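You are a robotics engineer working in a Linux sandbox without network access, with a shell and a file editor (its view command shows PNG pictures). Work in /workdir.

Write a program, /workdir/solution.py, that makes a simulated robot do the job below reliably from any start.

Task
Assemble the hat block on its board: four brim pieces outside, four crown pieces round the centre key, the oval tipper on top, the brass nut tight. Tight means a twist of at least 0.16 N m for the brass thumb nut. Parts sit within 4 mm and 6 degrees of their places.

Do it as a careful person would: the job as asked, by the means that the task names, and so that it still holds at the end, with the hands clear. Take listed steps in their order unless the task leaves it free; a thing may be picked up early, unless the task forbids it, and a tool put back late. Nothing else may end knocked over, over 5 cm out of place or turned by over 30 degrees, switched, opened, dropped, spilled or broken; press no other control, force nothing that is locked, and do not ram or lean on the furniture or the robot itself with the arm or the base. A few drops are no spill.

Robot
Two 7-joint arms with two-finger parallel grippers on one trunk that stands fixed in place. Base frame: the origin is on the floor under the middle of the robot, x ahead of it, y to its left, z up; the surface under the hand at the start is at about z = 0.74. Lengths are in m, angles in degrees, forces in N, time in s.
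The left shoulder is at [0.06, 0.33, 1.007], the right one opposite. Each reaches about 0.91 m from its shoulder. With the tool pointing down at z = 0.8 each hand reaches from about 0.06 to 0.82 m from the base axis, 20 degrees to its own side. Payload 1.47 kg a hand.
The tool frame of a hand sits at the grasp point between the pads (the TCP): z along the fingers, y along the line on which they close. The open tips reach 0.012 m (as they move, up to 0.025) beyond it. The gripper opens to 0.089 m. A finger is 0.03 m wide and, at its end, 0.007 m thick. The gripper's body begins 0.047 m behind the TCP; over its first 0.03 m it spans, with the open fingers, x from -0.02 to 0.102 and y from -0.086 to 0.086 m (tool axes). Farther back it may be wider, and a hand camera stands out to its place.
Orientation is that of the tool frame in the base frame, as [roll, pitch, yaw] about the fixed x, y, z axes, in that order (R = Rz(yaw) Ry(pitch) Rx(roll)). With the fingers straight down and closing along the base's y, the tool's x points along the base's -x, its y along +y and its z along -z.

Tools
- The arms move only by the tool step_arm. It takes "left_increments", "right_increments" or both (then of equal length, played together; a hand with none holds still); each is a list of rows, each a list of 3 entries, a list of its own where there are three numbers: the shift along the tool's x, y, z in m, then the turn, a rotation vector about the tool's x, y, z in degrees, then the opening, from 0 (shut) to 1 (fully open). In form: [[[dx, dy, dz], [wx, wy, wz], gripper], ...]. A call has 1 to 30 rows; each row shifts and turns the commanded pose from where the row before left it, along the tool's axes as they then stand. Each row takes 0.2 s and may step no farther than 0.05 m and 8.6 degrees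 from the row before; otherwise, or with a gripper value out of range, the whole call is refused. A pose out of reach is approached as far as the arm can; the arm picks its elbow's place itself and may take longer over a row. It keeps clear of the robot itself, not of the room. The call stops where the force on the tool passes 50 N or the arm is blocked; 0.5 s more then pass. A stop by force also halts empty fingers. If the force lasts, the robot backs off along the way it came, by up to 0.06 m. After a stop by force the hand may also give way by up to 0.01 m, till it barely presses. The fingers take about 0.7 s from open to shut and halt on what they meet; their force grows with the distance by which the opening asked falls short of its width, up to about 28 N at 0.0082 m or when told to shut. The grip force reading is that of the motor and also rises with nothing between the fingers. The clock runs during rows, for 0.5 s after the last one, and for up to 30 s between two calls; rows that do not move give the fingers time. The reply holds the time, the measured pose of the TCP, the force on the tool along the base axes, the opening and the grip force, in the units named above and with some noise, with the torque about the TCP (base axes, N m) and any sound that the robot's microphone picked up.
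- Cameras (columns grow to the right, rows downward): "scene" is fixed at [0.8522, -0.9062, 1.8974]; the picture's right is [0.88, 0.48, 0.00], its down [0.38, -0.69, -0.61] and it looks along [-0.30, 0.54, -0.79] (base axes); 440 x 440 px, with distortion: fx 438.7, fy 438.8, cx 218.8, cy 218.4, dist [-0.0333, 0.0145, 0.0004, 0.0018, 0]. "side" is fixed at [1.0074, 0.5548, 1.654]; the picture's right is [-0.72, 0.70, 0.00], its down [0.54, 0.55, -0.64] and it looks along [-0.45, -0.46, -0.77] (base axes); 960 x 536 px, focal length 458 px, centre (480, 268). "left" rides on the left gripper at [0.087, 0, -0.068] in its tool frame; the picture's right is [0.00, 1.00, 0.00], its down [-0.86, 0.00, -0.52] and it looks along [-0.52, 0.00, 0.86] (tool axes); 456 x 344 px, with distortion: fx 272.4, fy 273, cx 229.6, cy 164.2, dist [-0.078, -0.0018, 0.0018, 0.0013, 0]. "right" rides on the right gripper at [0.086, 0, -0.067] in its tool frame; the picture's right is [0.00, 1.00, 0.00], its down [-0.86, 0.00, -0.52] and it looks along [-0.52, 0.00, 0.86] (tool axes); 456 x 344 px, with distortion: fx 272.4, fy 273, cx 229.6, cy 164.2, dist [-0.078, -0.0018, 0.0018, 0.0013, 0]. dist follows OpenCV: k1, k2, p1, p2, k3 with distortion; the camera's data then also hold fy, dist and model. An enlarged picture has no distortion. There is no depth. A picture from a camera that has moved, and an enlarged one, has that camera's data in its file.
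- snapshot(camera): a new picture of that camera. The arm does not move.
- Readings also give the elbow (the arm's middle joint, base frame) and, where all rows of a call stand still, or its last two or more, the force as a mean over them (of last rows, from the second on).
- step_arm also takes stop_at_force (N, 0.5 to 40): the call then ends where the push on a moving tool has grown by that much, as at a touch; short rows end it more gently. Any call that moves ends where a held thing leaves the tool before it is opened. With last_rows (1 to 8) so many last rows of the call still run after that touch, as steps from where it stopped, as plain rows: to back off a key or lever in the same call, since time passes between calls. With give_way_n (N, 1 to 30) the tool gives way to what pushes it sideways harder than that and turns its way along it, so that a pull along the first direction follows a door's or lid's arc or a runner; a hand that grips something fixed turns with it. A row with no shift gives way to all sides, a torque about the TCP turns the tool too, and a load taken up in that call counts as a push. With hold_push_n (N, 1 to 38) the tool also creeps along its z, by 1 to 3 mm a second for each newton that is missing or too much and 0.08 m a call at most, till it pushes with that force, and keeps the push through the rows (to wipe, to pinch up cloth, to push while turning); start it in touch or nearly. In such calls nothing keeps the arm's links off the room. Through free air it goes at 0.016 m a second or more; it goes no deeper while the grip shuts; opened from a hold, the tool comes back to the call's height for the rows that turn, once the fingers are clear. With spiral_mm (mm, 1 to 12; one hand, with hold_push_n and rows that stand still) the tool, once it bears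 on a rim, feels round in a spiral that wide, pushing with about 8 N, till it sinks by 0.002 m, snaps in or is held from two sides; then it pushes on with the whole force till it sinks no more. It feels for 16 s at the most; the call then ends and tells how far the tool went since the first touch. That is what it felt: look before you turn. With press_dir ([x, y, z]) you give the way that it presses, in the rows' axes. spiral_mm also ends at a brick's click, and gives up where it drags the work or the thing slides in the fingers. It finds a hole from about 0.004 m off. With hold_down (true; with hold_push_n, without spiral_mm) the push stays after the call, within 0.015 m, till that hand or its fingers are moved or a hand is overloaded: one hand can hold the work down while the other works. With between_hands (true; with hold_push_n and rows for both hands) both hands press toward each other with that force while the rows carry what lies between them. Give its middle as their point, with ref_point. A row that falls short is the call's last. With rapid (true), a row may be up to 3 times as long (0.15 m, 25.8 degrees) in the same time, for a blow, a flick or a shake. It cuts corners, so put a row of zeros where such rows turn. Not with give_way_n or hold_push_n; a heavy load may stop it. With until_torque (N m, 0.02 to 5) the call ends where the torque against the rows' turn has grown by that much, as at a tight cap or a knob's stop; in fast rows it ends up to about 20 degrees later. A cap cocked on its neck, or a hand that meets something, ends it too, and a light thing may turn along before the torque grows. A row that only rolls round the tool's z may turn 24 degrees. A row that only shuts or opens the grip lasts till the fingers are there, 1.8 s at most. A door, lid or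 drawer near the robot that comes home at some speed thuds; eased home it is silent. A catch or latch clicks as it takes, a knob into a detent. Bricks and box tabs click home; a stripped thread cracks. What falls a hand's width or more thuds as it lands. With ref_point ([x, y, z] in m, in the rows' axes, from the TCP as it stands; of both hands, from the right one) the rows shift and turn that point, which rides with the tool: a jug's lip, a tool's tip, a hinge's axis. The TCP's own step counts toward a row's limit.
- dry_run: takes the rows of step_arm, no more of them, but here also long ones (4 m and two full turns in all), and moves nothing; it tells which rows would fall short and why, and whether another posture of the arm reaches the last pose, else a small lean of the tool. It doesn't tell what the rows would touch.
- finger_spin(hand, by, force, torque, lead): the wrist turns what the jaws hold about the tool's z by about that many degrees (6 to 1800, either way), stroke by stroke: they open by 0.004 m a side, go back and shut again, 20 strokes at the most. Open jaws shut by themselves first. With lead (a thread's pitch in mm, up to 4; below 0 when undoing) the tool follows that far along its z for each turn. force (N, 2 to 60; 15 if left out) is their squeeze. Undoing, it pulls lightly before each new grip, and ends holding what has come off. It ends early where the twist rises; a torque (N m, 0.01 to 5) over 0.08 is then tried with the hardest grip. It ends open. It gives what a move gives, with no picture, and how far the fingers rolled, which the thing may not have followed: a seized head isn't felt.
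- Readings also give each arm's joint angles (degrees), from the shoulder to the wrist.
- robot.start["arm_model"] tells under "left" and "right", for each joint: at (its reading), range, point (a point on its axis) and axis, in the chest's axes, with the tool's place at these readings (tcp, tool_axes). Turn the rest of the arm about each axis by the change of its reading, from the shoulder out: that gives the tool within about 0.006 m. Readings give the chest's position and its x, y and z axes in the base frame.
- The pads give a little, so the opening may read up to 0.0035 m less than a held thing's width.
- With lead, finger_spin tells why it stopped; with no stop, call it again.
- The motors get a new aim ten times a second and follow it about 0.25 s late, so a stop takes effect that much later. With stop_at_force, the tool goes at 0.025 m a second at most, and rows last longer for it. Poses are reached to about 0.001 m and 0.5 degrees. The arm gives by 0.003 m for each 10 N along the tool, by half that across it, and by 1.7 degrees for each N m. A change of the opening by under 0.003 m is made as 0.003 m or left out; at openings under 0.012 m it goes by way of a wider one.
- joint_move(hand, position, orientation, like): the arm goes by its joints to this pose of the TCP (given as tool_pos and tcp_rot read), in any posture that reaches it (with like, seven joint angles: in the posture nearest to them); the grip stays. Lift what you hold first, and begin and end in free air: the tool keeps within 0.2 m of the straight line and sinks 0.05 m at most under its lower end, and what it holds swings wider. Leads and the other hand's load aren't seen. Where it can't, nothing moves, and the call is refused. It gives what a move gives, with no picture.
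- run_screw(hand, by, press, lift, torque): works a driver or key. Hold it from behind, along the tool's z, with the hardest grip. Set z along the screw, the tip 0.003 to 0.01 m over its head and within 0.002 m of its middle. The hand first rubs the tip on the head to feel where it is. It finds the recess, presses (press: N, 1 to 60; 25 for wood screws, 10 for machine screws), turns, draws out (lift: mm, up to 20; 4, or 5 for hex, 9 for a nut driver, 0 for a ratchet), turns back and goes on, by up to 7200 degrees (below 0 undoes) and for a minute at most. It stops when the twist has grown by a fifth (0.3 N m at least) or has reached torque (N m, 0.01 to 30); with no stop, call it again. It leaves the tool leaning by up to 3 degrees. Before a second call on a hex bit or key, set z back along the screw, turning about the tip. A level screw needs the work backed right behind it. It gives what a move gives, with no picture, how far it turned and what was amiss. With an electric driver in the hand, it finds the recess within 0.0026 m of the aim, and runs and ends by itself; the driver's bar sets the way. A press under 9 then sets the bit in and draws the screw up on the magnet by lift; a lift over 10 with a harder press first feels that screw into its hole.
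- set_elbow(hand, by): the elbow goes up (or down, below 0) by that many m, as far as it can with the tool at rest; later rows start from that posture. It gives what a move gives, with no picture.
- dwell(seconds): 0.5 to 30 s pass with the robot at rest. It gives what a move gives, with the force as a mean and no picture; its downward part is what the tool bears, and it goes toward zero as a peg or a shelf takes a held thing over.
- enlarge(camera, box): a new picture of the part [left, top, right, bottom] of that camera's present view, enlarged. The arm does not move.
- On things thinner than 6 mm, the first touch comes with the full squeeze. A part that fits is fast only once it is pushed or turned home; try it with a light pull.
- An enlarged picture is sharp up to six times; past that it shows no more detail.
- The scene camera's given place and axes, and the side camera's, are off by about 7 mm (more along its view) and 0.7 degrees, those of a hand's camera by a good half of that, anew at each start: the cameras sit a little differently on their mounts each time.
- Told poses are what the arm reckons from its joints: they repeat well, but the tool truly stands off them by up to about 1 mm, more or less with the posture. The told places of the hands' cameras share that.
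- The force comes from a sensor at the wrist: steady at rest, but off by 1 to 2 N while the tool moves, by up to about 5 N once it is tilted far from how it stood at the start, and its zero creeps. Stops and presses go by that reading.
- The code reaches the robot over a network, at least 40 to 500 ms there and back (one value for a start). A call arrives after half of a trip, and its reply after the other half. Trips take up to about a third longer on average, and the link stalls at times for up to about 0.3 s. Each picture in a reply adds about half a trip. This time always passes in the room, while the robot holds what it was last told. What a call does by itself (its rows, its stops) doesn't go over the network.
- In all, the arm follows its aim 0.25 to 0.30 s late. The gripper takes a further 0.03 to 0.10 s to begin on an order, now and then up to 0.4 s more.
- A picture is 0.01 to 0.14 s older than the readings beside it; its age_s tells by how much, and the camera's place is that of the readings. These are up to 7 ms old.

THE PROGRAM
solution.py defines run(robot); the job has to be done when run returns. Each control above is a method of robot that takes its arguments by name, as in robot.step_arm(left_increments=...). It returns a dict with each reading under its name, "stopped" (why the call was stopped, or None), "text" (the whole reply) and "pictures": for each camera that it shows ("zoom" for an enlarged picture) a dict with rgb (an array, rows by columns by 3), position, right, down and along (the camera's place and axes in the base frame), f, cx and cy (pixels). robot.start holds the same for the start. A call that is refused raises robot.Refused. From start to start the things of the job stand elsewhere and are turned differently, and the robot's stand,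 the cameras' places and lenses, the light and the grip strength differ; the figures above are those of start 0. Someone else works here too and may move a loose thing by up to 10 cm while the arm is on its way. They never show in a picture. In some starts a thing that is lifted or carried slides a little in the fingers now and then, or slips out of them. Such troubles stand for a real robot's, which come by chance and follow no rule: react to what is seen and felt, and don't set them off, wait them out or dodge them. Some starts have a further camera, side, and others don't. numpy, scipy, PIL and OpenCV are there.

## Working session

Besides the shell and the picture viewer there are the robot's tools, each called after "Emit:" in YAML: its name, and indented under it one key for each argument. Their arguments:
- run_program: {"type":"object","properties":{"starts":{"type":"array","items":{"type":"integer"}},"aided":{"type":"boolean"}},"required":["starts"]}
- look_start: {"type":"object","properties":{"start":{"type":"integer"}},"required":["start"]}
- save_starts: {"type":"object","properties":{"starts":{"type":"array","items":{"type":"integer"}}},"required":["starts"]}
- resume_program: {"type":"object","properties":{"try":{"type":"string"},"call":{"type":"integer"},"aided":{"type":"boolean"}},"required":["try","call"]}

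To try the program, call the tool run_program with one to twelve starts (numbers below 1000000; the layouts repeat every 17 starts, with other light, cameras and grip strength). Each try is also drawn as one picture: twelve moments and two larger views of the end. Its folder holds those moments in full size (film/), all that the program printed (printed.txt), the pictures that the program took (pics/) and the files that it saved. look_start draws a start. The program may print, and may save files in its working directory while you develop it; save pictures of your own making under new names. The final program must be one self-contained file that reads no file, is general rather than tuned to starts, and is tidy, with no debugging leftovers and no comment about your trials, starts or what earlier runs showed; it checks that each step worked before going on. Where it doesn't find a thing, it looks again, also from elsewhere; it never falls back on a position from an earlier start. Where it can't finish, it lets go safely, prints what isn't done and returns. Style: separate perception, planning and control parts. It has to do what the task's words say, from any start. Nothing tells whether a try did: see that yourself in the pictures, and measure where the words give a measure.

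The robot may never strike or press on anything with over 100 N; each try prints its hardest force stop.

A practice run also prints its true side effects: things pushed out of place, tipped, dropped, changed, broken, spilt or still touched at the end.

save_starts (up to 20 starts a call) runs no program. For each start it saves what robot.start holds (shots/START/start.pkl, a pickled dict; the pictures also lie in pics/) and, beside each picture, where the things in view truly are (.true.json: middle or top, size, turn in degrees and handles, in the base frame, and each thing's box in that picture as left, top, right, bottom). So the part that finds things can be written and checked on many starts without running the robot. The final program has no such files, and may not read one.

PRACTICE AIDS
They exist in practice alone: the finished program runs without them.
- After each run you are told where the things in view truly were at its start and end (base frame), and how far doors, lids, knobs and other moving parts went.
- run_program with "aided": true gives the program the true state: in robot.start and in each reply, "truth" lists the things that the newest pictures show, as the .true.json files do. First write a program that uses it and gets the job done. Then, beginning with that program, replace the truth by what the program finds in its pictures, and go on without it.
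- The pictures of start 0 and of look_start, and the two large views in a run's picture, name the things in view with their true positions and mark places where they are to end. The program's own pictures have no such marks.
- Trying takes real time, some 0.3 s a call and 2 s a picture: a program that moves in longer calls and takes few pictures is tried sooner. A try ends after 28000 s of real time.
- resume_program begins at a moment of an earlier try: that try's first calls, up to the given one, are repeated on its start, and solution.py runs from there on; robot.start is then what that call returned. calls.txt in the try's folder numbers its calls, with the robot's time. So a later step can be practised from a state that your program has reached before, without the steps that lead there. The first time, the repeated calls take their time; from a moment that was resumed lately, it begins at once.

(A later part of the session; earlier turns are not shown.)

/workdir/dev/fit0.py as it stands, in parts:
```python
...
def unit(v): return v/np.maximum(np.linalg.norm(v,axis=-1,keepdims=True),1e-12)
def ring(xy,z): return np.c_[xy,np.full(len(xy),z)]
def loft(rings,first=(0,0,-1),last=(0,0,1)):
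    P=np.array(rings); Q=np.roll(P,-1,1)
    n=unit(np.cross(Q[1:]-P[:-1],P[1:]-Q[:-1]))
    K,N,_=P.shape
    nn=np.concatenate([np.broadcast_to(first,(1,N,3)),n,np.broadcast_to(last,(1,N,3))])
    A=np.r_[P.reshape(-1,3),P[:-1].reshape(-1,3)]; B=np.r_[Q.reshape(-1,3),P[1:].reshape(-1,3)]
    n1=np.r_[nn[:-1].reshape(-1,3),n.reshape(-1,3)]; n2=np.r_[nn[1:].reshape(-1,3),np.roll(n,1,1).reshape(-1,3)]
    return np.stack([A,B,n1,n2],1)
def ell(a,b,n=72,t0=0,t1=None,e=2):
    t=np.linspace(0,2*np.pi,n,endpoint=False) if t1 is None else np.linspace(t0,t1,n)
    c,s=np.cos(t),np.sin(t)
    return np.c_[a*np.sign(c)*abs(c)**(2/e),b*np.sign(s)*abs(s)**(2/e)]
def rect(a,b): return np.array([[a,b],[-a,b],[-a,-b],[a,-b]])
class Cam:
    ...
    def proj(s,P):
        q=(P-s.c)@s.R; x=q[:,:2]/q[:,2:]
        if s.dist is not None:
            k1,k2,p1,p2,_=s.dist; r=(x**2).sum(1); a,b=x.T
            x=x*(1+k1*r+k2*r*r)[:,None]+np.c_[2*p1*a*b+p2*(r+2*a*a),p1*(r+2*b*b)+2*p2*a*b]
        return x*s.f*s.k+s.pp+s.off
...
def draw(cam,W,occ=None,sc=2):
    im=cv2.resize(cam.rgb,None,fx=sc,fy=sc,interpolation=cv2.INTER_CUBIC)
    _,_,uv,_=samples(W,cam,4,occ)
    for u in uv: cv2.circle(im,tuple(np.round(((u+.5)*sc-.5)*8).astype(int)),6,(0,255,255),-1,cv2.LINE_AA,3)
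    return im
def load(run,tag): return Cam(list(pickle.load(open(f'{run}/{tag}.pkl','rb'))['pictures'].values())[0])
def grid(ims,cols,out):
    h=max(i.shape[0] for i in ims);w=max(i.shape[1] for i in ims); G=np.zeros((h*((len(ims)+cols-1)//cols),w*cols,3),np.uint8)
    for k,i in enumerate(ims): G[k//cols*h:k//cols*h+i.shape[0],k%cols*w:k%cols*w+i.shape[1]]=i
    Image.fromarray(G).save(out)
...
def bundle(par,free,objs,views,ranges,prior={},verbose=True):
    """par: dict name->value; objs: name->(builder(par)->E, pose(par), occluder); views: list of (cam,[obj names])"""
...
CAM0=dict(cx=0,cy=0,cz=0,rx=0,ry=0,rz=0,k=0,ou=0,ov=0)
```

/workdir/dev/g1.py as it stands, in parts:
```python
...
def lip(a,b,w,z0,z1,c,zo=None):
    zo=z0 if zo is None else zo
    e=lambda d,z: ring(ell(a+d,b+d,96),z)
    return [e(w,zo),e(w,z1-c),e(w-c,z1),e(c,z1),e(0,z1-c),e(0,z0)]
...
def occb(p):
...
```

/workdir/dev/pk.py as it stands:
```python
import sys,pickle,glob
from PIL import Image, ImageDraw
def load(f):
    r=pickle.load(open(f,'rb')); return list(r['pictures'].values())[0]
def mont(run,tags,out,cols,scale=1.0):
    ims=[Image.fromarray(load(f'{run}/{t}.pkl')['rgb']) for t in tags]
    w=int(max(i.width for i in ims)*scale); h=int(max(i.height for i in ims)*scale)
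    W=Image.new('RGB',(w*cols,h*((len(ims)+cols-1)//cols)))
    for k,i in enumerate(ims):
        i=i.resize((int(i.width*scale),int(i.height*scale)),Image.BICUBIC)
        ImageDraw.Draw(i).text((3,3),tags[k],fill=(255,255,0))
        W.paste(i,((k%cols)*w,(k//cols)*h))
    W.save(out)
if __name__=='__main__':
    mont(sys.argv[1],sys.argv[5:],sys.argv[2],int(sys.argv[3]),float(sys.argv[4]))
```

Emit:
run_program:
  starts: [0]
  aided: true

```text
start 0: the program ran to its end; ended at 151 s after 120 calls; force stops 0; side effects: none; picture: runs/005_start0/film.png
truly, at the start (base frame, m): block board middle [0.48, 0.046, 0.817], turned -90.0 degrees; long brim piece middle [0.367, 0.357, 0.751], turned -91.0 degrees; long brim piece middle [0.491, 0.375, 0.751], turned 95.0 degrees; short brim piece middle [0.781, 0.25, 0.751], turned -97.0 degrees; short brim piece middle [0.753, 0.477, 0.751], turned -47.0 degrees; short crown piece middle [0.412, -0.235, 0.79], turned -83.0 degrees; short crown piece middle [0.35, -0.347, 0.79], turned 151.0 degrees; long crown piece middle [0.556, -0.203, 0.79], turned -13.0 degrees; long crown piece middle [0.631, -0.454, 0.79], turned 15.0 degrees; centre key block middle [0.332, -0.469, 0.798], turned -177.0 degrees; oval tipper middle [0.335, -0.199, 0.75], turned 90.0 degrees; brass thumb nut middle [0.43, -0.391, 0.75], turned -8.0 degrees; blocked hat middle [0.81, 0.05, 0.792], turned -90.0 degrees
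truly, at the end (base frame, m): block board middle [0.48, 0.046, 0.817], turned -90.0 degrees; long brim piece middle [0.367, 0.357, 0.751], turned -91.0 degrees; long brim piece middle [0.491, 0.375, 0.751], turned 95.0 degrees; short brim piece middle [0.781, 0.25, 0.751], turned -97.0 degrees; short brim piece middle [0.753, 0.477, 0.751], turned -47.0 degrees; short crown piece middle [0.412, -0.235, 0.79], turned -83.0 degrees; short crown piece middle [0.35, -0.347, 0.79], turned 151.0 degrees; long crown piece middle [0.556, -0.203, 0.79], turned -13.0 degrees; long crown piece middle [0.631, -0.454, 0.79], turned 15.0 degrees; centre key block middle [0.332, -0.469, 0.798], turned -177.0 degrees; oval tipper middle [0.335, -0.199, 0.75], turned 90.0 degrees; brass thumb nut middle [0.43, -0.391, 0.75], turned -8.0 degrees
ove right [0.4417 0.0027 0.9569] err [-0.4 -0.3 -0. ] 0.36 t 81.1 pics [] q [-47.2, -67.1, 79.6, 125.4, 55.3, 55.1, 20.3]
move right [0.5836 0.1058 0.9567] err [-14.6 -10.2  -0. ] 5.52 t 85.0 pics [] q [-130.3, -66.7, 120.4, 21.9, 53.0, 107.5, 4.2]
move right [0.51   0.1535 1.0697] err [-0.6  0.4 -1. ] 0.23 t 91.1 pics [] q [-108.5, -48.0, 116.5, 49.2, 51.3, 95.8, -61.0]
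move right [0.3673 0.1803 0.9518] err [-0.1  0.1  1.3] 0.14 t 94.8 pics [] q [-73.6, -53.1, 110.2, 73.6, 29.0, 85.4, -86.7]
move right [ 0.45 -0.3   1.05] err [-0.9 -0.2 -0.4] 0.14 t 102.6 pics [] q [-75.5, -43.6, 57.2, 118.5, 35.4, 89.0, -27.8]
move right [ 0.45 -0.12  1.15] err [0.6 0.2 1. ] 0.36 t 106.4 pics [] q [-79.4, -41.2, 54.2, 117.1, 82.6, 116.8, 69.6]
move left [0.45 0.16 1.1 ] err [-0.3  2.   0.2] 0.24 t 109.7 pics [] q [-54.1, -27.1, 60.2, 105.0, 23.4, 89.3, -87.3]
move left [0.45 0.16 1.1 ] err [ 0.1 -1.2  0. ] 0.22 t 111.8 pics [] q [-54.4, -26.9, 60.9, 104.6, 23.3, 89.3, -86.4]
move left [0.45 0.16 1.1 ] err [-0.1 -0.3  0.3] 0.22 t 114.8 pics [] q [-54.2, -26.9, 60.6, 104.8, 23.4, 89.3, -86.6]
move left [0.45 0.16 1.1 ] err [-0.1 -0.5  0.3] 0.47 t 117.5 pics [] q [-54.4, -26.6, 61.2, 104.4, 22.8, 89.5, -86.7]
move left [0.45 0.16 1.1 ] err [-0.5  0.1  0.1] 0.33 t 120.4 pics [] q [-53.9, -26.9, 60.4, 104.9, 23.3, 89.2, -87.1]
move left [0.45 0.16 1.1 ] err [-0.2  0.2 -0.5] 0.22 t 123.2 pics [] q [-54.0, -26.9, 60.5, 104.9, 23.3, 89.1, -86.6]
move left [0.45 0.16 1.1 ] err [0.3 0.5 0.2] 0.22 t 126.1 pics [] q [-54.2, -26.7, 60.6, 104.7, 23.2, 89.2, -86.5]
move left [0.45 0.16 1.1 ] err [0.4 0.3 0.3] 0.37 t 130.5 pics [] q [-71.7, -45.4, 62.2, 102.7, 39.5, 99.5, -10.5]
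move left [0.45 0.16 1.1 ] err [ 0.4 -0.1  0.2] 0.37 t 133.5 pics [] q [-71.7, -45.4, 62.3, 102.7, 39.5, 99.5, -10.6]
move left [0.45 0.16 1.1 ] err [-0.3  0.6 -0.8] 0.32 t 135.2 pics [] q [-71.8, -45.1, 62.4, 102.7, 39.4, 99.7, -10.7]
move left [0.45 0.16 1.1 ] err [ 0.3 -0.4  0.5] 0.41 t 138.2 pics [] q [-71.6, -44.9, 62.2, 102.8, 39.7, 99.6, -10.6]
move left [0.45 0.16 1.1 ] err [-0.5 -0.4 -0.1] 0.37 t 140.4 pics [] q [-71.3, -45.4, 62.1, 102.9, 39.4, 99.4, -10.5]
move left [0.45 0.16 1.1 ] err [ 0.1 -0.1 -0.1] 0.32 t 143.5 pics [] q [-71.9, -44.8, 62.6, 102.4, 39.3, 99.8, -10.5]
move left [0.45 0.16 1.1 ] err [0.5 0.8 0.3] 0.45 t 147.3 pics [] q [-84.9, -62.2, 56.4, 100.6, 53.7, 113.4, 68.7]
move left [0.45 0.16 1.1 ] err [-0.6 -0.2 -0.6] 0.36 t 150.4 pics [] q [-84.6, -62.4, 56.4, 100.9, 53.7, 113.3, 68.6]
```

```bash
cd /workdir; ls runs; python3 dev/pk.py runs/005_start0 m1.png 4 1 g0 g1 g2 g3 g4 g5 g6 own0 own1 own2 left_b7 left_l7_00
```

```text
002_start1
003_start0
004_start0
005_start0
```

View /workdir/m1.png

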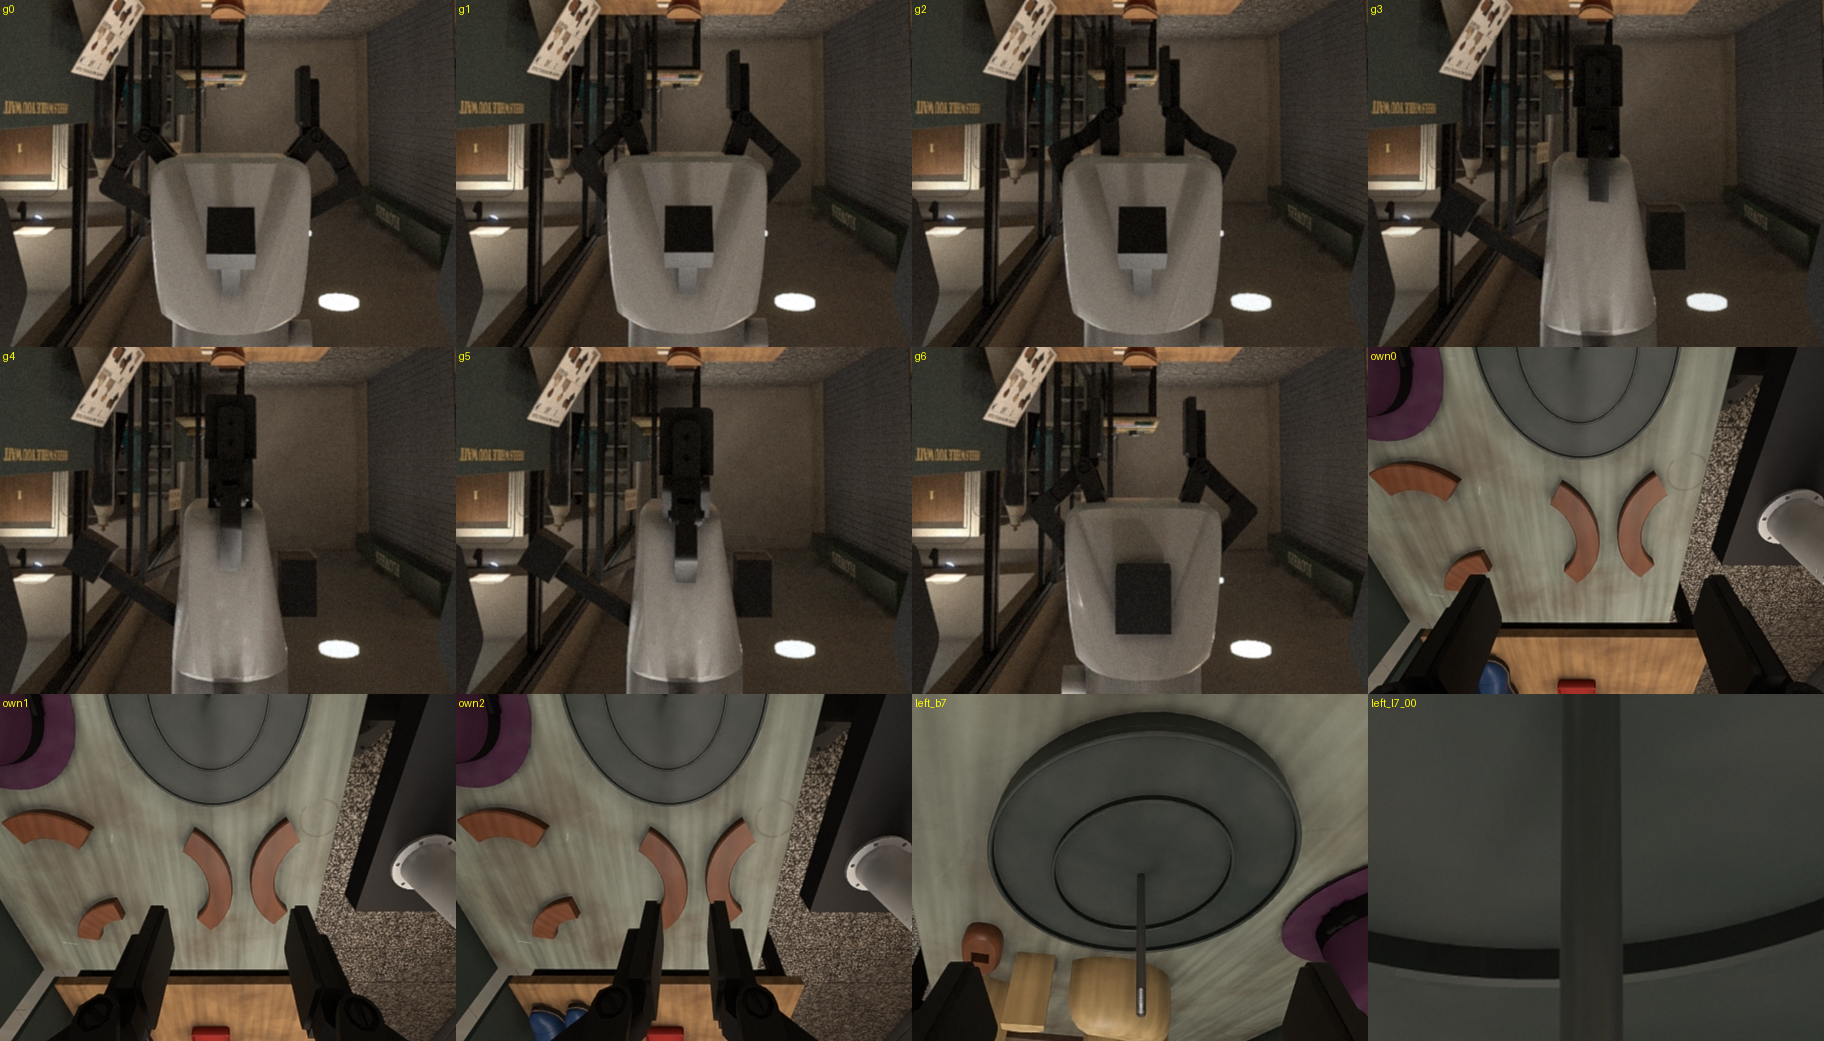

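```bash
cd /workdir/dev; cat > g2.py <<'EOF'
from fit0 import *
run='../runs/005_start0'
ims=[]
for k,pl in((1,'y'),(4,'x')):
    c=load(run,f'g{k}'); s=pickle.load(open(f'{run}/gs{k}.pkl','rb')); print(s['left_finger_gap'])
    p=np.array(s['left_tool_pos']); R=Rot.from_euler('xyz',s['left_tcp_rot'],degrees=True).as_matrix()
    im=cv2.resize((255*(c.rgb/255.)**.5).astype(np.uint8),None,fx=2.2,fy=2.2,interpolation=cv2.INTER_CUBIC)
    for a in range(-100,101,10):
        for z in range(-160,31,10):
            P=p+R@(np.array([0,a,z] if pl=='y' else [a,0,z])*1e-3); u=(c.proj(P[None])[0]+.5)*2.2
            cv2.circle(im,tuple(u.astype(int)),2 if a%50==0 or z%50==0 else 1,(255,0,0) if a==0 or z==0 else (0,255,255),-1)
    ims.append(im[:,100:900])
grid(ims,2,'../m1.png')
EOF
python3 g2.py
cat > g3.py <<'EOF'
from g1 import *
run='../runs/005_start0'
out={}
for h in('left','right'):
    par=dict(CAM0,bx=480,by=46.5,bz=740,byaw=-90,ao=154.5,bo=138.5,wo=4,zt=16,zo=24,co=.8,ai=98,bi=82,wi=3,zi=22,ci=.8,rs=4,rt=4,zth=135,ztop=154,ct=.8)
    pose=lambda p:(p['bx'],p['by'],p['bz'],p['byaw'])
    objs=dict(b=(board,pose,occb),r=(rod,pose,None))
    views=[(load(run,f'{h}_b{k}'),['b','r']) for k in range(8)]
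    cam=['cx','cy','cz','rx','ry','rz']
    p,W=bundle(par,cam+['bx','by','byaw'],objs,views,[10,8,6,5,4,3,2,2])
    views+=[(load(run,f'{h}_t{k}'),['r']) for k in range(8)]
    p,W=bundle(p,cam+['bx','by','bz','byaw','ai','bi','rs','rt','zth','zo','zt','zi'],objs,views,[3,2,2,2,2,1])
    p,W=bundle(p,cam+['bx','by','bz','byaw','ao','bo','zt','zo','ai','bi','zi','rs','rt','zth'],objs,views,[2,2,1.5,1,1])
    views+=[(load(run,f'{h}_l{k}_{j}{i}'),['b']) for k in(2,5,7) for j in range(2) for i in range(2)]
    p,W=bundle(p,cam+['bx','by','bz','byaw','ao','bo','wo','zt','zo','co','ai','bi','wi','zi','ci','rs','rt','zth','ct','ou','ov'],objs,views,[2,1.5,1,1,1,.7,.5,.5])
    out[h]=p
    if h=='left': grid([draw(views[k][0],np.r_[W['b'],W['r']],occb(p),1.3) for k in(2,16,17,18,19,20,21,22,23)],3,'../m2.png')
pickle.dump(out,open('pb.pkl','wb'))
EOF
python3 g3.py
```

```text
0.0547
0.0547
n 11027 med 0.747 inl 0.644 wob [0.04 0.04 0.04] 0.07
{'cx': 2.52, 'cy': -2.4, 'cz': 4.24, 'rx': 6.95, 'ry': -1.52, 'rz': 5.95, 'bx': 479.72, 'by': 47.19, 'byaw': -90.41}
n 11952 med 0.703 inl 0.642 wob [0.06 0.05 0.03] 0.13
{'cx': 2.6, 'cy': -3.57, 'cz': 4.61, 'rx': 3.98, 'ry': -2.17, 'rz': 6.55, 'bx': 479.64, 'by': 47.28, 'bz': 739.69, 'byaw': -89.51, 'ai': 97.88, 'bi': 81.76, 'rs': 3.94, 'rt': 3.96, 'zth': 131.06, 'zo': 23.91, 'zt': 17.43, 'zi': 22.95}
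n 11978 med 0.705 inl 0.64 wob [0.05 0.06 0.03] 0.12
{'cx': 2.69, 'cy': -4.02, 'cz': 4.06, 'rx': 2.92, 'ry': -2.2, 'rz': 6.9, 'bx': 479.65, 'by': 47.22, 'bz': 739.76, 'byaw': -89.57, 'ao': 154.69, 'bo': 138.97, 'zt': 17.18, 'zo': 23.75, 'ai': 98.08, 'bi': 82.01, 'zi': 22.78, 'rs': 3.95, 'rt': 3.98, 'zth': 128.68}
n 14560 med 0.521 inl 0.707 wob [0.11 0.08 0.09] 0.27
{'cx': 1.23, 'cy': -3.65, 'cz': 5.52, 'rx': 5.59, 'ry': 0.89, 'rz': 0.66, 'bx': 479.88, 'by': 47.25, 'bz': 738.75, 'byaw': -89.91, 'ao': 154.24, 'bo': 138.17, 'wo': 3.49, 'zt': 18.25, 'zo': 23.85, 'co': 0.0, 'ai': 97.49, 'bi': 81.13, 'wi': 2.5, 'zi': 23.52, 'ci': 1.54, 'rs': 3.94, 'rt': 3.95, 'zth': 124.98, 'ct': 0.31, 'ou': -0.51, 'ov': -0.3}
n 11011 med 0.622 inl 0.689 wob [0.08 0.09 0.06] 0.17
{'cx': 0.34, 'cy': 5.68, 'cz': -10.32, 'rx': 24.71, 'ry': -0.84, 'rz': 2.99, 'bx': 479.49, 'by': 46.69, 'byaw': -90.41}
n 12839 med 0.504 inl 0.766 wob [0.1  0.1  0.04] 0.23
{'cx': 0.26, 'cy': -0.75, 'cz': -10.79, 'rx': 10.49, 'ry': -0.62, 'rz': 1.47, 'bx': 479.84, 'by': 46.79, 'bz': 737.82, 'byaw': -90.5, 'ai': 98.81, 'bi': 82.21, 'rs': 3.94, 'rt': 3.91, 'zth': 134.41, 'zo': 25.95, 'zt': 19.04, 'zi': 19.99}
n 12871 med 0.496 inl 0.781 wob [0.1  0.12 0.05] 0.24
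{'cx': 0.21, 'cy': -1.09, 'cz': -10.89, 'rx': 9.61, 'ry': -0.53, 'rz': 1.14, 'bx': 479.87, 'by': 46.74, 'bz': 737.84, 'byaw': -90.72, 'ao': 154.42, 'bo': 138.45, 'zt': 19.24, 'zo': 26.17, 'ai': 98.82, 'bi': 82.22, 'zi': 20.13, 'rs': 3.95, 'rt': 3.91, 'zth': 134.42}
n 16983 med 0.343 inl 0.806 wob [0.13 0.17 0.16] 0.44
{'cx': 0.02, 'cy': -1.17, 'cz': -8.91, 'rx': 9.54, 'ry': -0.99, 'rz': 0.37, 'bx': 479.78, 'by': 46.55, 'bz': 737.52, 'byaw': -89.96, 'ao': 153.8, 'bo': 137.83, 'wo': 3.44, 'zt': 20.17, 'zo': 26.04, 'co': -0.0, 'ai': 98.33, 'bi': 82.32, 'wi': 2.49, 'zi': 20.16, 'ci': 0.0, 'rs': 3.93, 'rt': 3.92, 'zth': 133.97, 'ct': 0.92, 'ou': -0.31, 'ov': -0.36}
```

View /workdir/m1.png

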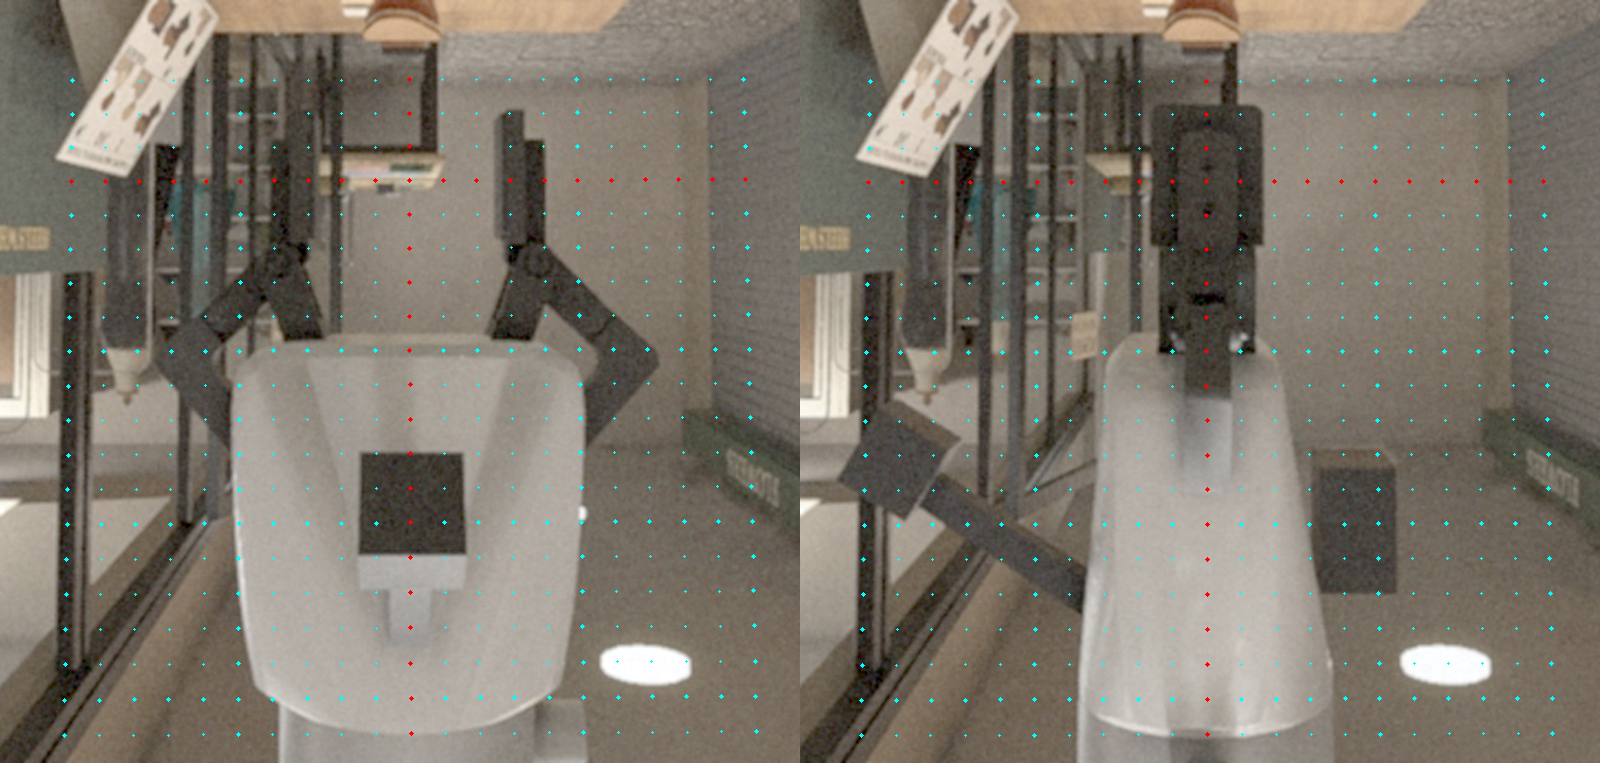

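View /workdir/m2.png

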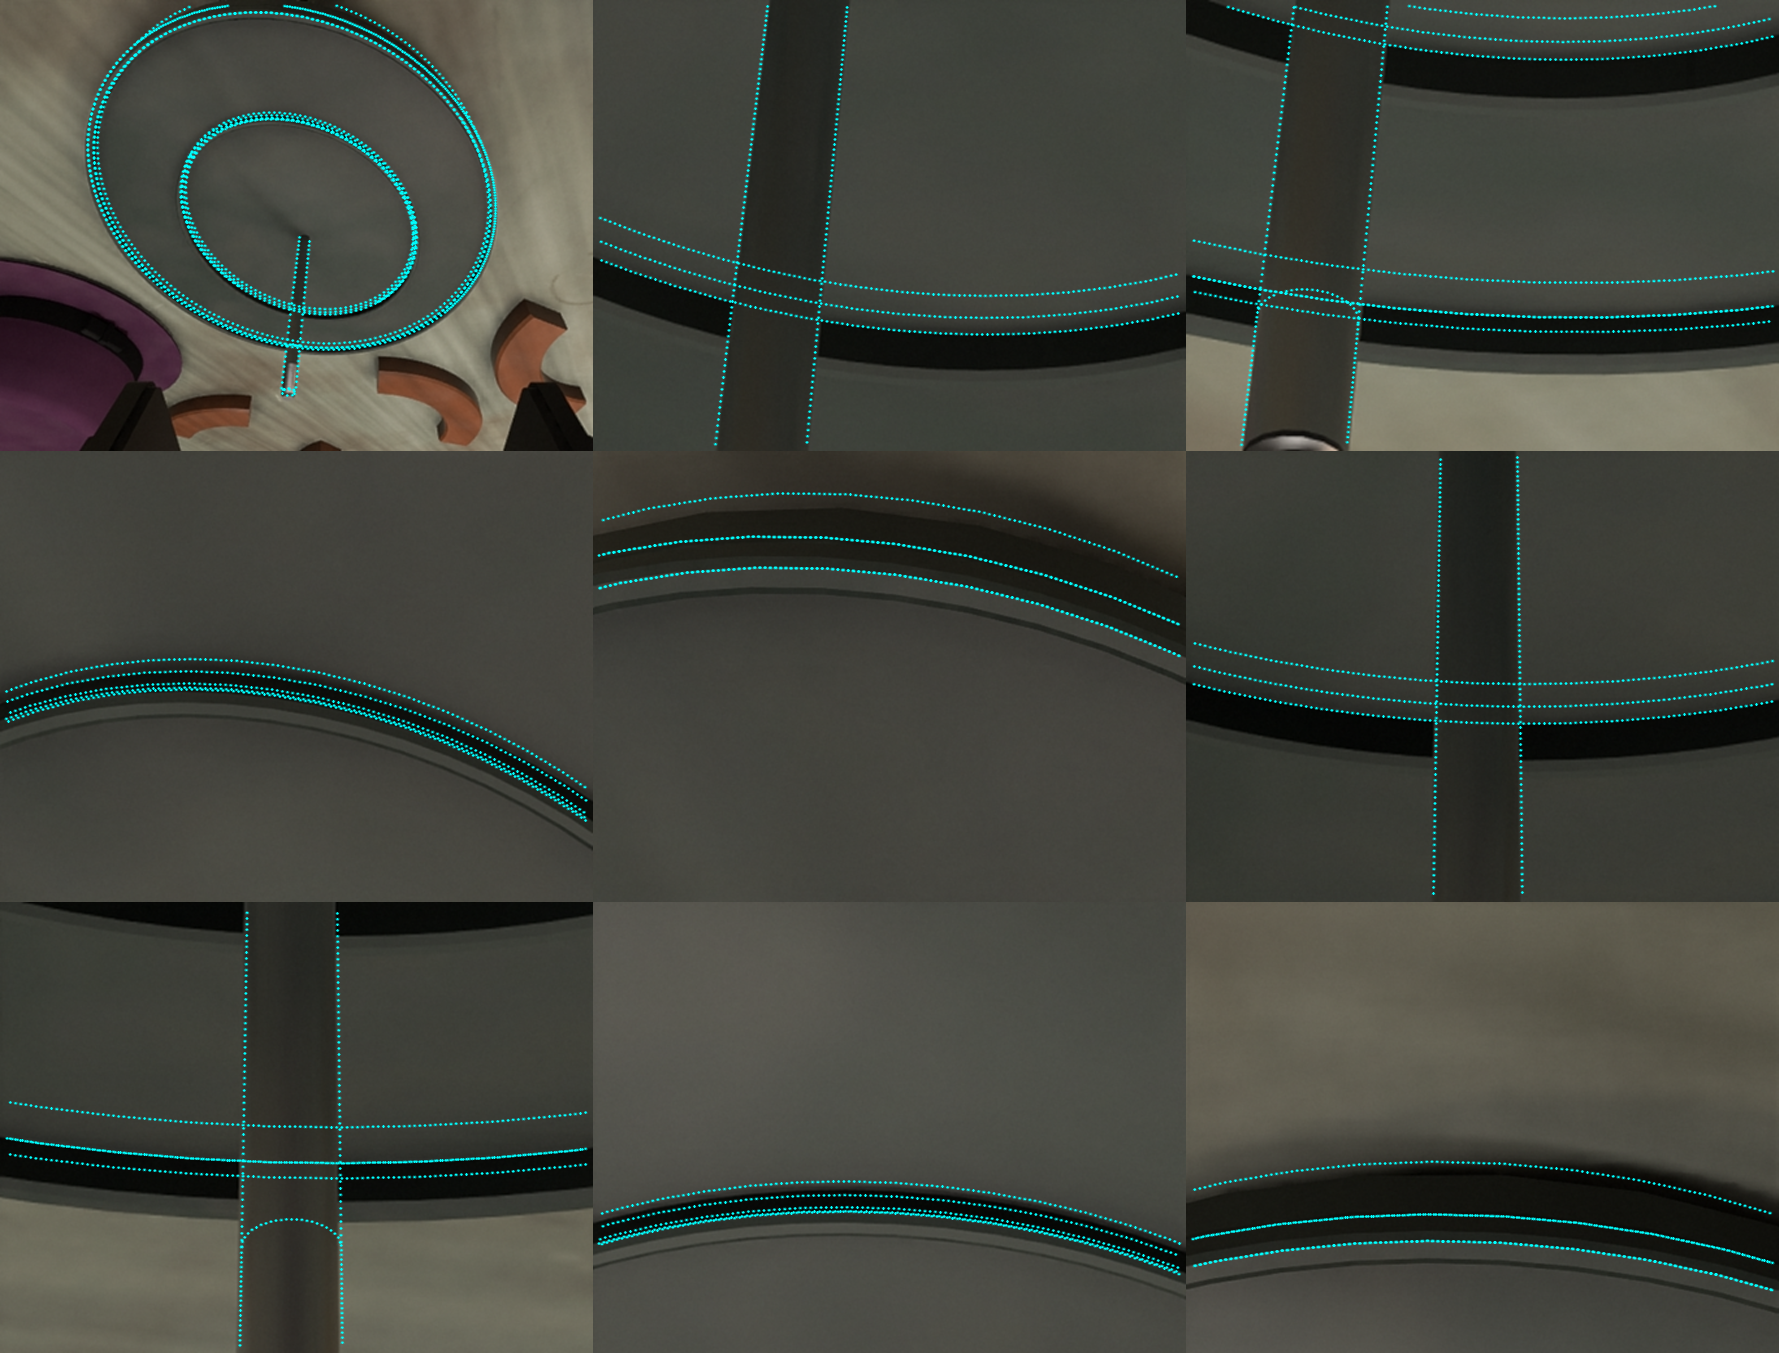

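```bash
cd /workdir/dev; cat > g3.py <<'EOF'
from g1 import *
run='../runs/005_start0'
def board(p):
    r=lip(p['ao'],p['bo'],p['wo'],p['zt'],p['zo'],p['co'],p['zt'])+lip(p['ai'],p['bi'],p['wi'],p['zt'],p['zi'],p['ci'])
    E=loft(r); return E[96:]
out={}
if __name__=='__main__':
  for h in('left','right'):
    par=dict(CAM0,bx=480,by=46.8,bz=740,byaw=-90,ao=154.5,bo=138.5,wo=4,zt=22,zo=29,co=.8,ai=98,bi=82,wi=3,zi=29,ci=.8,rs=4,rt=4,zth=138,ztop=154,ct=.8)
    pose=lambda p:(p['bx'],p['by'],p['bz'],p['byaw'])
    objs=dict(b=(board,pose,occb),r=(rod,pose,None))
    views=[(load(run,f'{h}_b{k}'),['b','r']) for k in range(8)]
    cam=['cx','cy','cz','rx','ry','rz']
    p,W=bundle(par,cam+['bx','by','byaw'],objs,views,[10,8,6,5,4,3,2,2],verbose=False)
    views+=[(load(run,f'{h}_t{k}'),['r']) for k in range(8)]
    p,W=bundle(p,cam+['bx','by','byaw','ai','bi','rs','rt','zth','zo','zt','zi','ztop'],objs,views,[3,2,2,2,2,1])
    views+=[(load(run,f'{h}_l{k}_{j}{i}'),['b']) for k in(2,5,7) for j in range(2) for i in range(2)]
    p,W=bundle(p,cam+['bx','by','byaw','ao','bo','zt','zo','ai','bi','zi','rs','rt','zth','ztop'],objs,views,[2,2,1.5,1,1],verbose=False)
    p,W=bundle(p,cam+['bx','by','byaw','ao','bo','wo','zt','zo','co','ai','bi','wi','zi','ci','rs','rt','zth','ztop','ct','ou','ov'],objs,views,[1,1,1,.7,.5,.5])
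    out[h]=p
    if h=='left': grid([draw(views[k][0],np.r_[W['b'],W['r']],occb(p),1.) for k in(9,16,17,18,19,20,21,22,23)],3,'../m2.png')
  pickle.dump(out,open('pb.pkl','wb'))
EOF
python3 g3.py
```

```text
n 12116 med 0.688 inl 0.662 wob [0.07 0.05 0.03] 0.14
{'cx': 1.14, 'cy': -1.74, 'cz': 0.26, 'rx': 9.43, 'ry': -0.35, 'rz': -9.48, 'bx': 480.06, 'by': 47.32, 'byaw': -90.14, 'ai': 98.75, 'bi': 82.58, 'rs': 3.99, 'rt': 3.97, 'zth': 133.09, 'zo': 28.39, 'zt': 22.25, 'zi': 28.77, 'ztop': 153.61}
n 15509 med 0.595 inl 0.677 wob [0.08 0.09 0.07] 0.33
{'cx': 0.81, 'cy': -3.93, 'cz': 0.83, 'rx': 3.73, 'ry': 1.59, 'rz': -9.43, 'bx': 480.14, 'by': 47.19, 'byaw': -89.37, 'ao': 154.84, 'bo': 138.11, 'wo': 4.3, 'zt': 22.01, 'zo': 28.6, 'co': 1.02, 'ai': 98.96, 'bi': 82.58, 'wi': 3.13, 'zi': 28.99, 'ci': 1.03, 'rs': 3.98, 'rt': 4.01, 'zth': 126.99, 'ztop': 152.65, 'ct': 0.76, 'ou': 0.1, 'ov': 0.07}
n 11562 med 0.694 inl 0.66 wob [0.09 0.06 0.03] 0.17
{'cx': 0.69, 'cy': 4.54, 'cz': -13.26, 'rx': 16.06, 'ry': -1.19, 'rz': -3.61, 'bx': 480.67, 'by': 46.76, 'byaw': -91.78, 'ai': 98.08, 'bi': 81.87, 'rs': 3.87, 'rt': 3.9, 'zth': 137.79, 'zo': 28.34, 'zt': 21.58, 'zi': 26.23, 'ztop': 152.83}
n 15525 med 0.52 inl 0.725 wob [0.11 0.1  0.09] 0.24
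{'cx': -0.13, 'cy': 1.67, 'cz': -8.82, 'rx': 14.21, 'ry': 0.63, 'rz': -1.52, 'bx': 480.32, 'by': 46.96, 'byaw': -90.39, 'ao': 152.49, 'bo': 137.09, 'wo': 4.21, 'zt': 19.71, 'zo': 26.55, 'co': 0.98, 'ai': 97.61, 'bi': 81.61, 'wi': 3.2, 'zi': 24.51, 'ci': 1.63, 'rs': 3.91, 'rt': 3.88, 'zth': 134.21, 'ztop': 148.55, 'ct': 0.73, 'ou': -0.11, 'ov': -0.6}
```

View /workdir/m2.png

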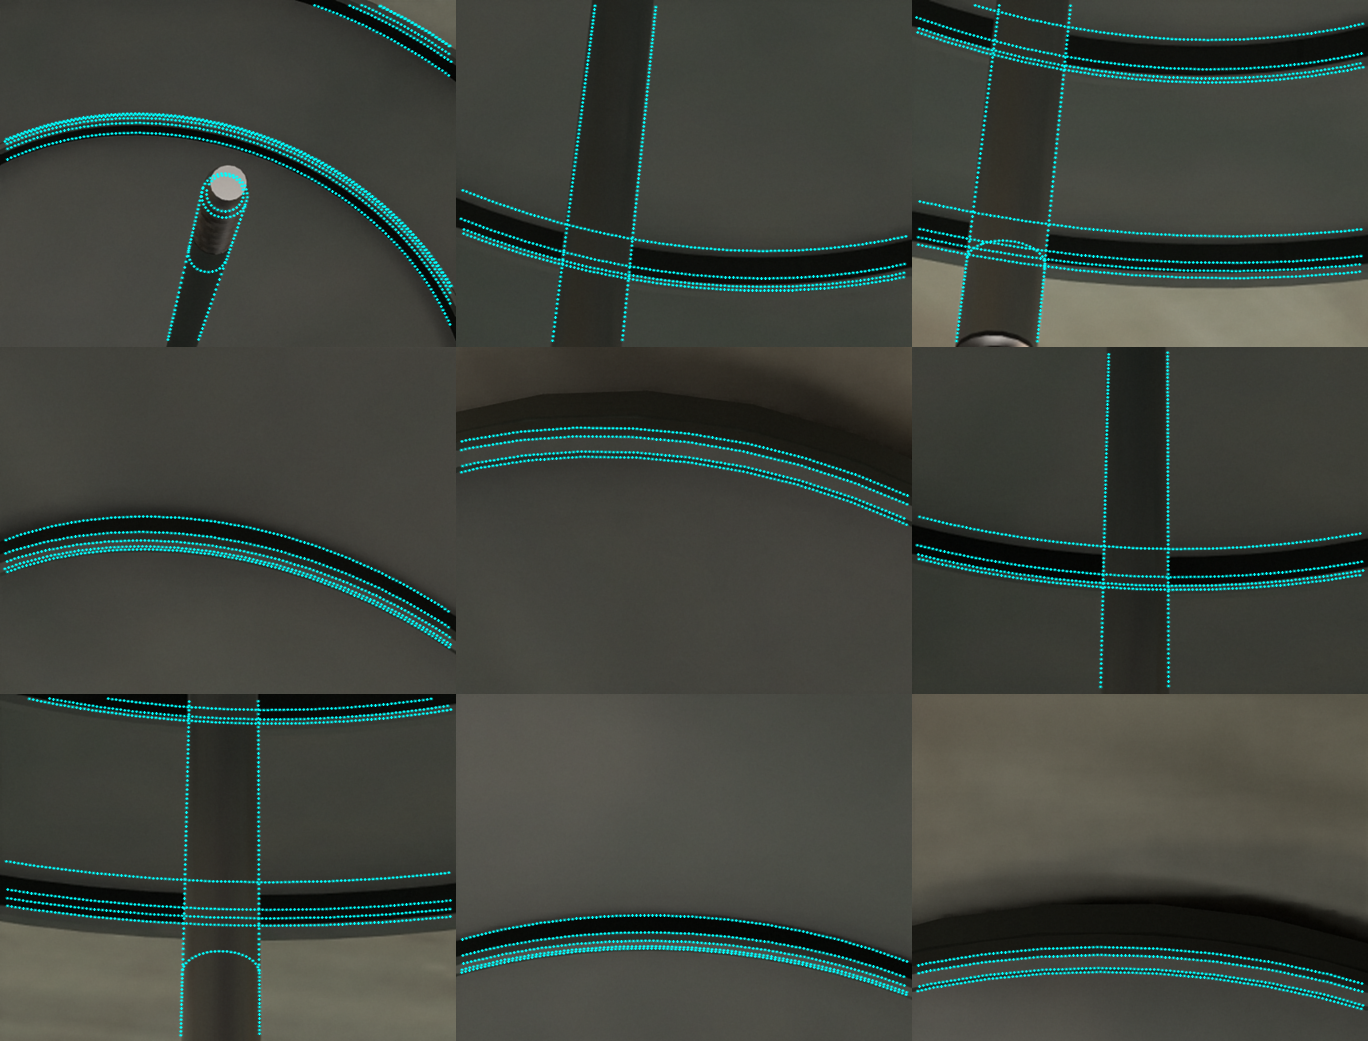

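```bash
cd /workdir/dev; cat > g4.py <<'EOF'
from fit0 import *
r4='../runs/004_start0'; r5='../runs/005_start0'
def key(p):
    c=lambda r,z: ring(ell(r,r,24),z)
    E=loft([ring(rect(p['ka0'],p['kb0']),0),ring(rect(p['ka'],p['kb']),p['kh']),ring(rect(p['ta'],p['tb']),p['kh']),ring(rect(p['ta1'],p['tb1']),p['th'])])
    return np.r_[E,loft([c(p['kr'],p['th']),c(p['kr'],p['th']-5)],first=(0,0,1))[:24]]
def local(P,c,p,n):
    d=unit(c-P); X=(P[:,None]+d[:,None]*np.linspace(.001,.05,40)[None,:,None])*1e3-[p[n+'x'],p[n+'y'],p['tz']]
    return (X@Rot.from_euler('z',p[n+'w'],degrees=True).as_matrix()).transpose(2,0,1)
def occk(p):
    def f(P,c):
        x,y,z=local(P,c,p,'k'); return ((abs(x)<p['ta']-.2)&(abs(y)<p['tb']-.2)&(z<p['th']-.2)).any(1)
    return f
def brim(p,long):
    def arc(a,b,ang):
        t=np.arctan2(np.sin(np.radians(ang))/b,np.cos(np.radians(ang))/a)
        return ell(a,b,25,t,np.pi-t) if long else ell(a,b,25,-t,t)
    n='l' if long else 's'
    def R(d,z): return ring(np.r_[arc(p['Ao']-d,p['Bo']-d,p[n+'ao']),arc(p['Ai']+d,p['Bi']+d,p[n+'ai'])[::-1]]-([0,95] if long else [120,0]),z)
    return loft([R(0,0),R(0,p['bh']-p['bc2']),R(p['bc'],p['bh'])])
def nut(p):
    c=lambda r,z: ring(ell(r,r,48),z)
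    return loft([c(p['nr'],0),c(p['nr'],p['nh1']),c(p['nr2'],p['nh'])])
def tipper(p):
    e=lambda d,z: ring(ell(p['pa']-d,p['pb']-d*p['pk'],72,e=p['pe']/10),z)
    E=loft([e(0,0),e(0,p['ph1']),e(p['pc'],p['ph'])])
    return np.r_[E,loft([ring(rect(p['ha'],p['hb']),p['ph']),ring(rect(p['ha0'],p['hb0']),0)],first=(0,0,1),last=(0,0,-1))]
def occt(p):
    def f(P,c):
        x,y,z=local(P,c,p,'p'); return (((abs(x)>p['ha']+.3)|(abs(y)>p['hb']+.3))&(abs(x)<25)&(abs(y)<20)&(z<p['ph']-.2)).any(1)
    return f
pose=lambda n:(lambda p:(p[n+'x'],p[n+'y'],p['tz'],p[n+'w']))
cam=['cx','cy','cz','rx','ry','rz']
if __name__=='__main__':
    p=dict(CAM0,tz=740,kx=332,ky=-469,kw=-177,ka0=30,kb0=27,ka=30,kb=27,kh=100,ta=14,tb=11,ta1=14,tb1=11,th=117,kr=4.6,nx=430,ny=-391,nw=0,nr=18.5,nh1=17,nr2=17,nh=20,
      px=335,py=-199,pw=90,pa=62,pb=26,pk=1,pe=26,ph1=16,pc=4,ph=21,ha=15,hb=12,ha0=15,hb0=12)
    objs=dict(k=(key,pose('k'),occk),n=(nut,pose('n'),None),p=(tipper,pose('p'),occt))
    V=[(load(r4,f'key{k}'),['k']) for k in range(5)]+[(load(r4,f'tp{k}'),['p']) for k in range(5)]+[(load(r4,f'nut{k}'),['n']) for k in range(1,5)]
    p,W=bundle(p,cam+'kx ky kw px py pw nx ny'.split(),objs,V,[10,8,6,5,4,3,2])
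    V+=[(load(r4,f'keytop{k}'),['k']) for k in range(5)]
    sh='kx ky kw px py pw nx ny ka0 kb0 ka kb kh ta tb ta1 tb1 th kr nr nh1 nr2 nh pa pb pe ph1 pc ph ha hb ha0 hb0'.split()
    p,W=bundle(p,cam+sh,objs,V,[3,3,2,2,1.5,1,1,.7,.7])
    p,W=bundle(p,cam+sh+['tz'],objs,V,[1,.7,.7,.5])
    pr=p
    ims=[draw(V[k][0],W[V[k][1][0]],None,1) for k in(0,2,14,17,5,8,10,12)]
    p=dict(CAM0,tz=740,Ao=153.5,Bo=137.5,Ai=103,Bi=87,lao=32,lai=32,sao=31,sai=31,bh=23,bc=2,bc2=3,lx=491,ly=375,lw=95,sx=753,sy=477,sw=-47)
    objs=dict(l=(lambda p:brim(p,1),pose('l'),None),s=(lambda p:brim(p,0),pose('s'),None))
    V=[(load(r,f'lb{k}'),['l']) for r in(r4,r5) for k in range(4)]+[(load(r4,f'sb{k}'),['s']) for k in range(3)]+[(load(r5,f'sb{k}'),['s']) for k in range(2)]
    p,W=bundle(p,cam+'lx ly lw sx sy sw lao lai sao sai'.split(),objs,V,[10,8,6,5,4,3,2])
    p,W=bundle(p,cam+'lx ly lw sx sy sw lao lai sao sai Ao Bo Ai Bi bh bc bc2'.split(),objs,V,[3,3,2,2,1.5,1,1,1,.7])
    ims+=[draw(V[k][0],W[V[k][1][0]],None,1) for k in(1,4,8,11)]
    pickle.dump(dict(left=p,right=pr),open('pc.pkl','wb'))
    grid(ims,4,'../m2.png')
EOF
python3 g4.py
```

```text
n 4237 med 0.986 inl 0.503 wob [0.05 0.06 0.05] 0.12
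{'cx': -1.08, 'cy': -2.66, 'cz': -14.17, 'rx': 2.88, 'ry': 2.89, 'rz': -2.95, 'kx': 331.75, 'ky': -468.27, 'kw': -176.99, 'px': 335.02, 'py': -198.45, 'pw': 90.54, 'nx': 429.33, 'ny': -390.42}
n 5598 med 0.279 inl 0.81 wob [0.09 0.1  0.08] 0.25
{'cx': -0.59, 'cy': -1.54, 'cz': -2.45, 'rx': 9.43, 'ry': 0.98, 'rz': -3.44, 'kx': 331.77, 'ky': -468.21, 'kw': -176.94, 'px': 335.23, 'py': -198.36, 'pw': 90.57, 'nx': 429.65, 'ny': -390.39, 'ka0': 29.23, 'kb0': 26.07, 'ka': 29.08, 'kb': 26.22, 'kh': 96.71, 'ta': 14.49, 'tb': 10.5, 'ta1': 14.41, 'tb1': 10.55, 'th': 113.81, 'kr': 4.55, 'nr': 17.86, 'nh1': 12.98, 'nr2': 15.9, 'nh': 18.92, 'pa': 60.28, 'pb': 25.22, 'pe': 26.6, 'ph1': 10.81, 'pc': 5.63, 'ph': 18.79, 'ha': 15.2, 'hb': 11.29, 'ha0': 14.68, 'hb0': 11.1}
n 5574 med 0.264 inl 0.83 wob [0.09 0.1  0.08] 0.24
{'cx': -0.68, 'cy': -1.16, 'cz': -10.93, 'rx': 10.86, 'ry': 1.25, 'rz': -3.82, 'kx': 331.77, 'ky': -468.18, 'kw': -176.93, 'px': 335.23, 'py': -198.32, 'pw': 90.58, 'nx': 429.64, 'ny': -390.44, 'ka0': 30.12, 'kb0': 26.84, 'ka': 29.88, 'kb': 26.95, 'kh': 99.57, 'ta': 14.9, 'tb': 10.79, 'ta1': 14.72, 'tb1': 10.84, 'th': 117.17, 'kr': 4.67, 'nr': 18.27, 'nh1': 14.99, 'nr2': 16.32, 'nh': 20.88, 'pa': 62.04, 'pb': 25.96, 'pe': 26.61, 'ph1': 12.41, 'pc': 5.83, 'ph': 20.88, 'ha': 15.62, 'hb': 11.61, 'ha0': 15.67, 'hb0': 11.72, 'tz': 738.24}
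n 3684 med 0.371 inl 0.697 wob [0.06 0.04 0.06] 0.14
{'cx': 1.01, 'cy': -5.08, 'cz': 2.92, 'rx': 6.23, 'ry': 2.13, 'rz': -0.61, 'lx': 488.93, 'ly': 375.96, 'lw': 94.8, 'sx': 750.22, 'sy': 474.93, 'sw': -49.49, 'lao': 30.96, 'lai': 29.54, 'sao': 32.79, 'sai': 31.26}
n 3800 med 0.121 inl 0.928 wob [0.1  0.07 0.08] 0.19
{'cx': 0.85, 'cy': -4.49, 'cz': 5.84, 'rx': 8.02, 'ry': 2.71, 'rz': -1.14, 'lx': 488.32, 'ly': 375.9, 'lw': 94.81, 'sx': 750.79, 'sy': 474.47, 'sw': -49.48, 'lao': 31.1, 'lai': 29.74, 'sao': 32.57, 'sai': 31.08, 'Ao': 152.26, 'Bo': 136.27, 'Ai': 102.56, 'Bi': 86.47, 'bh': 23.05, 'bc': 2.95, 'bc2': 3.12}
```

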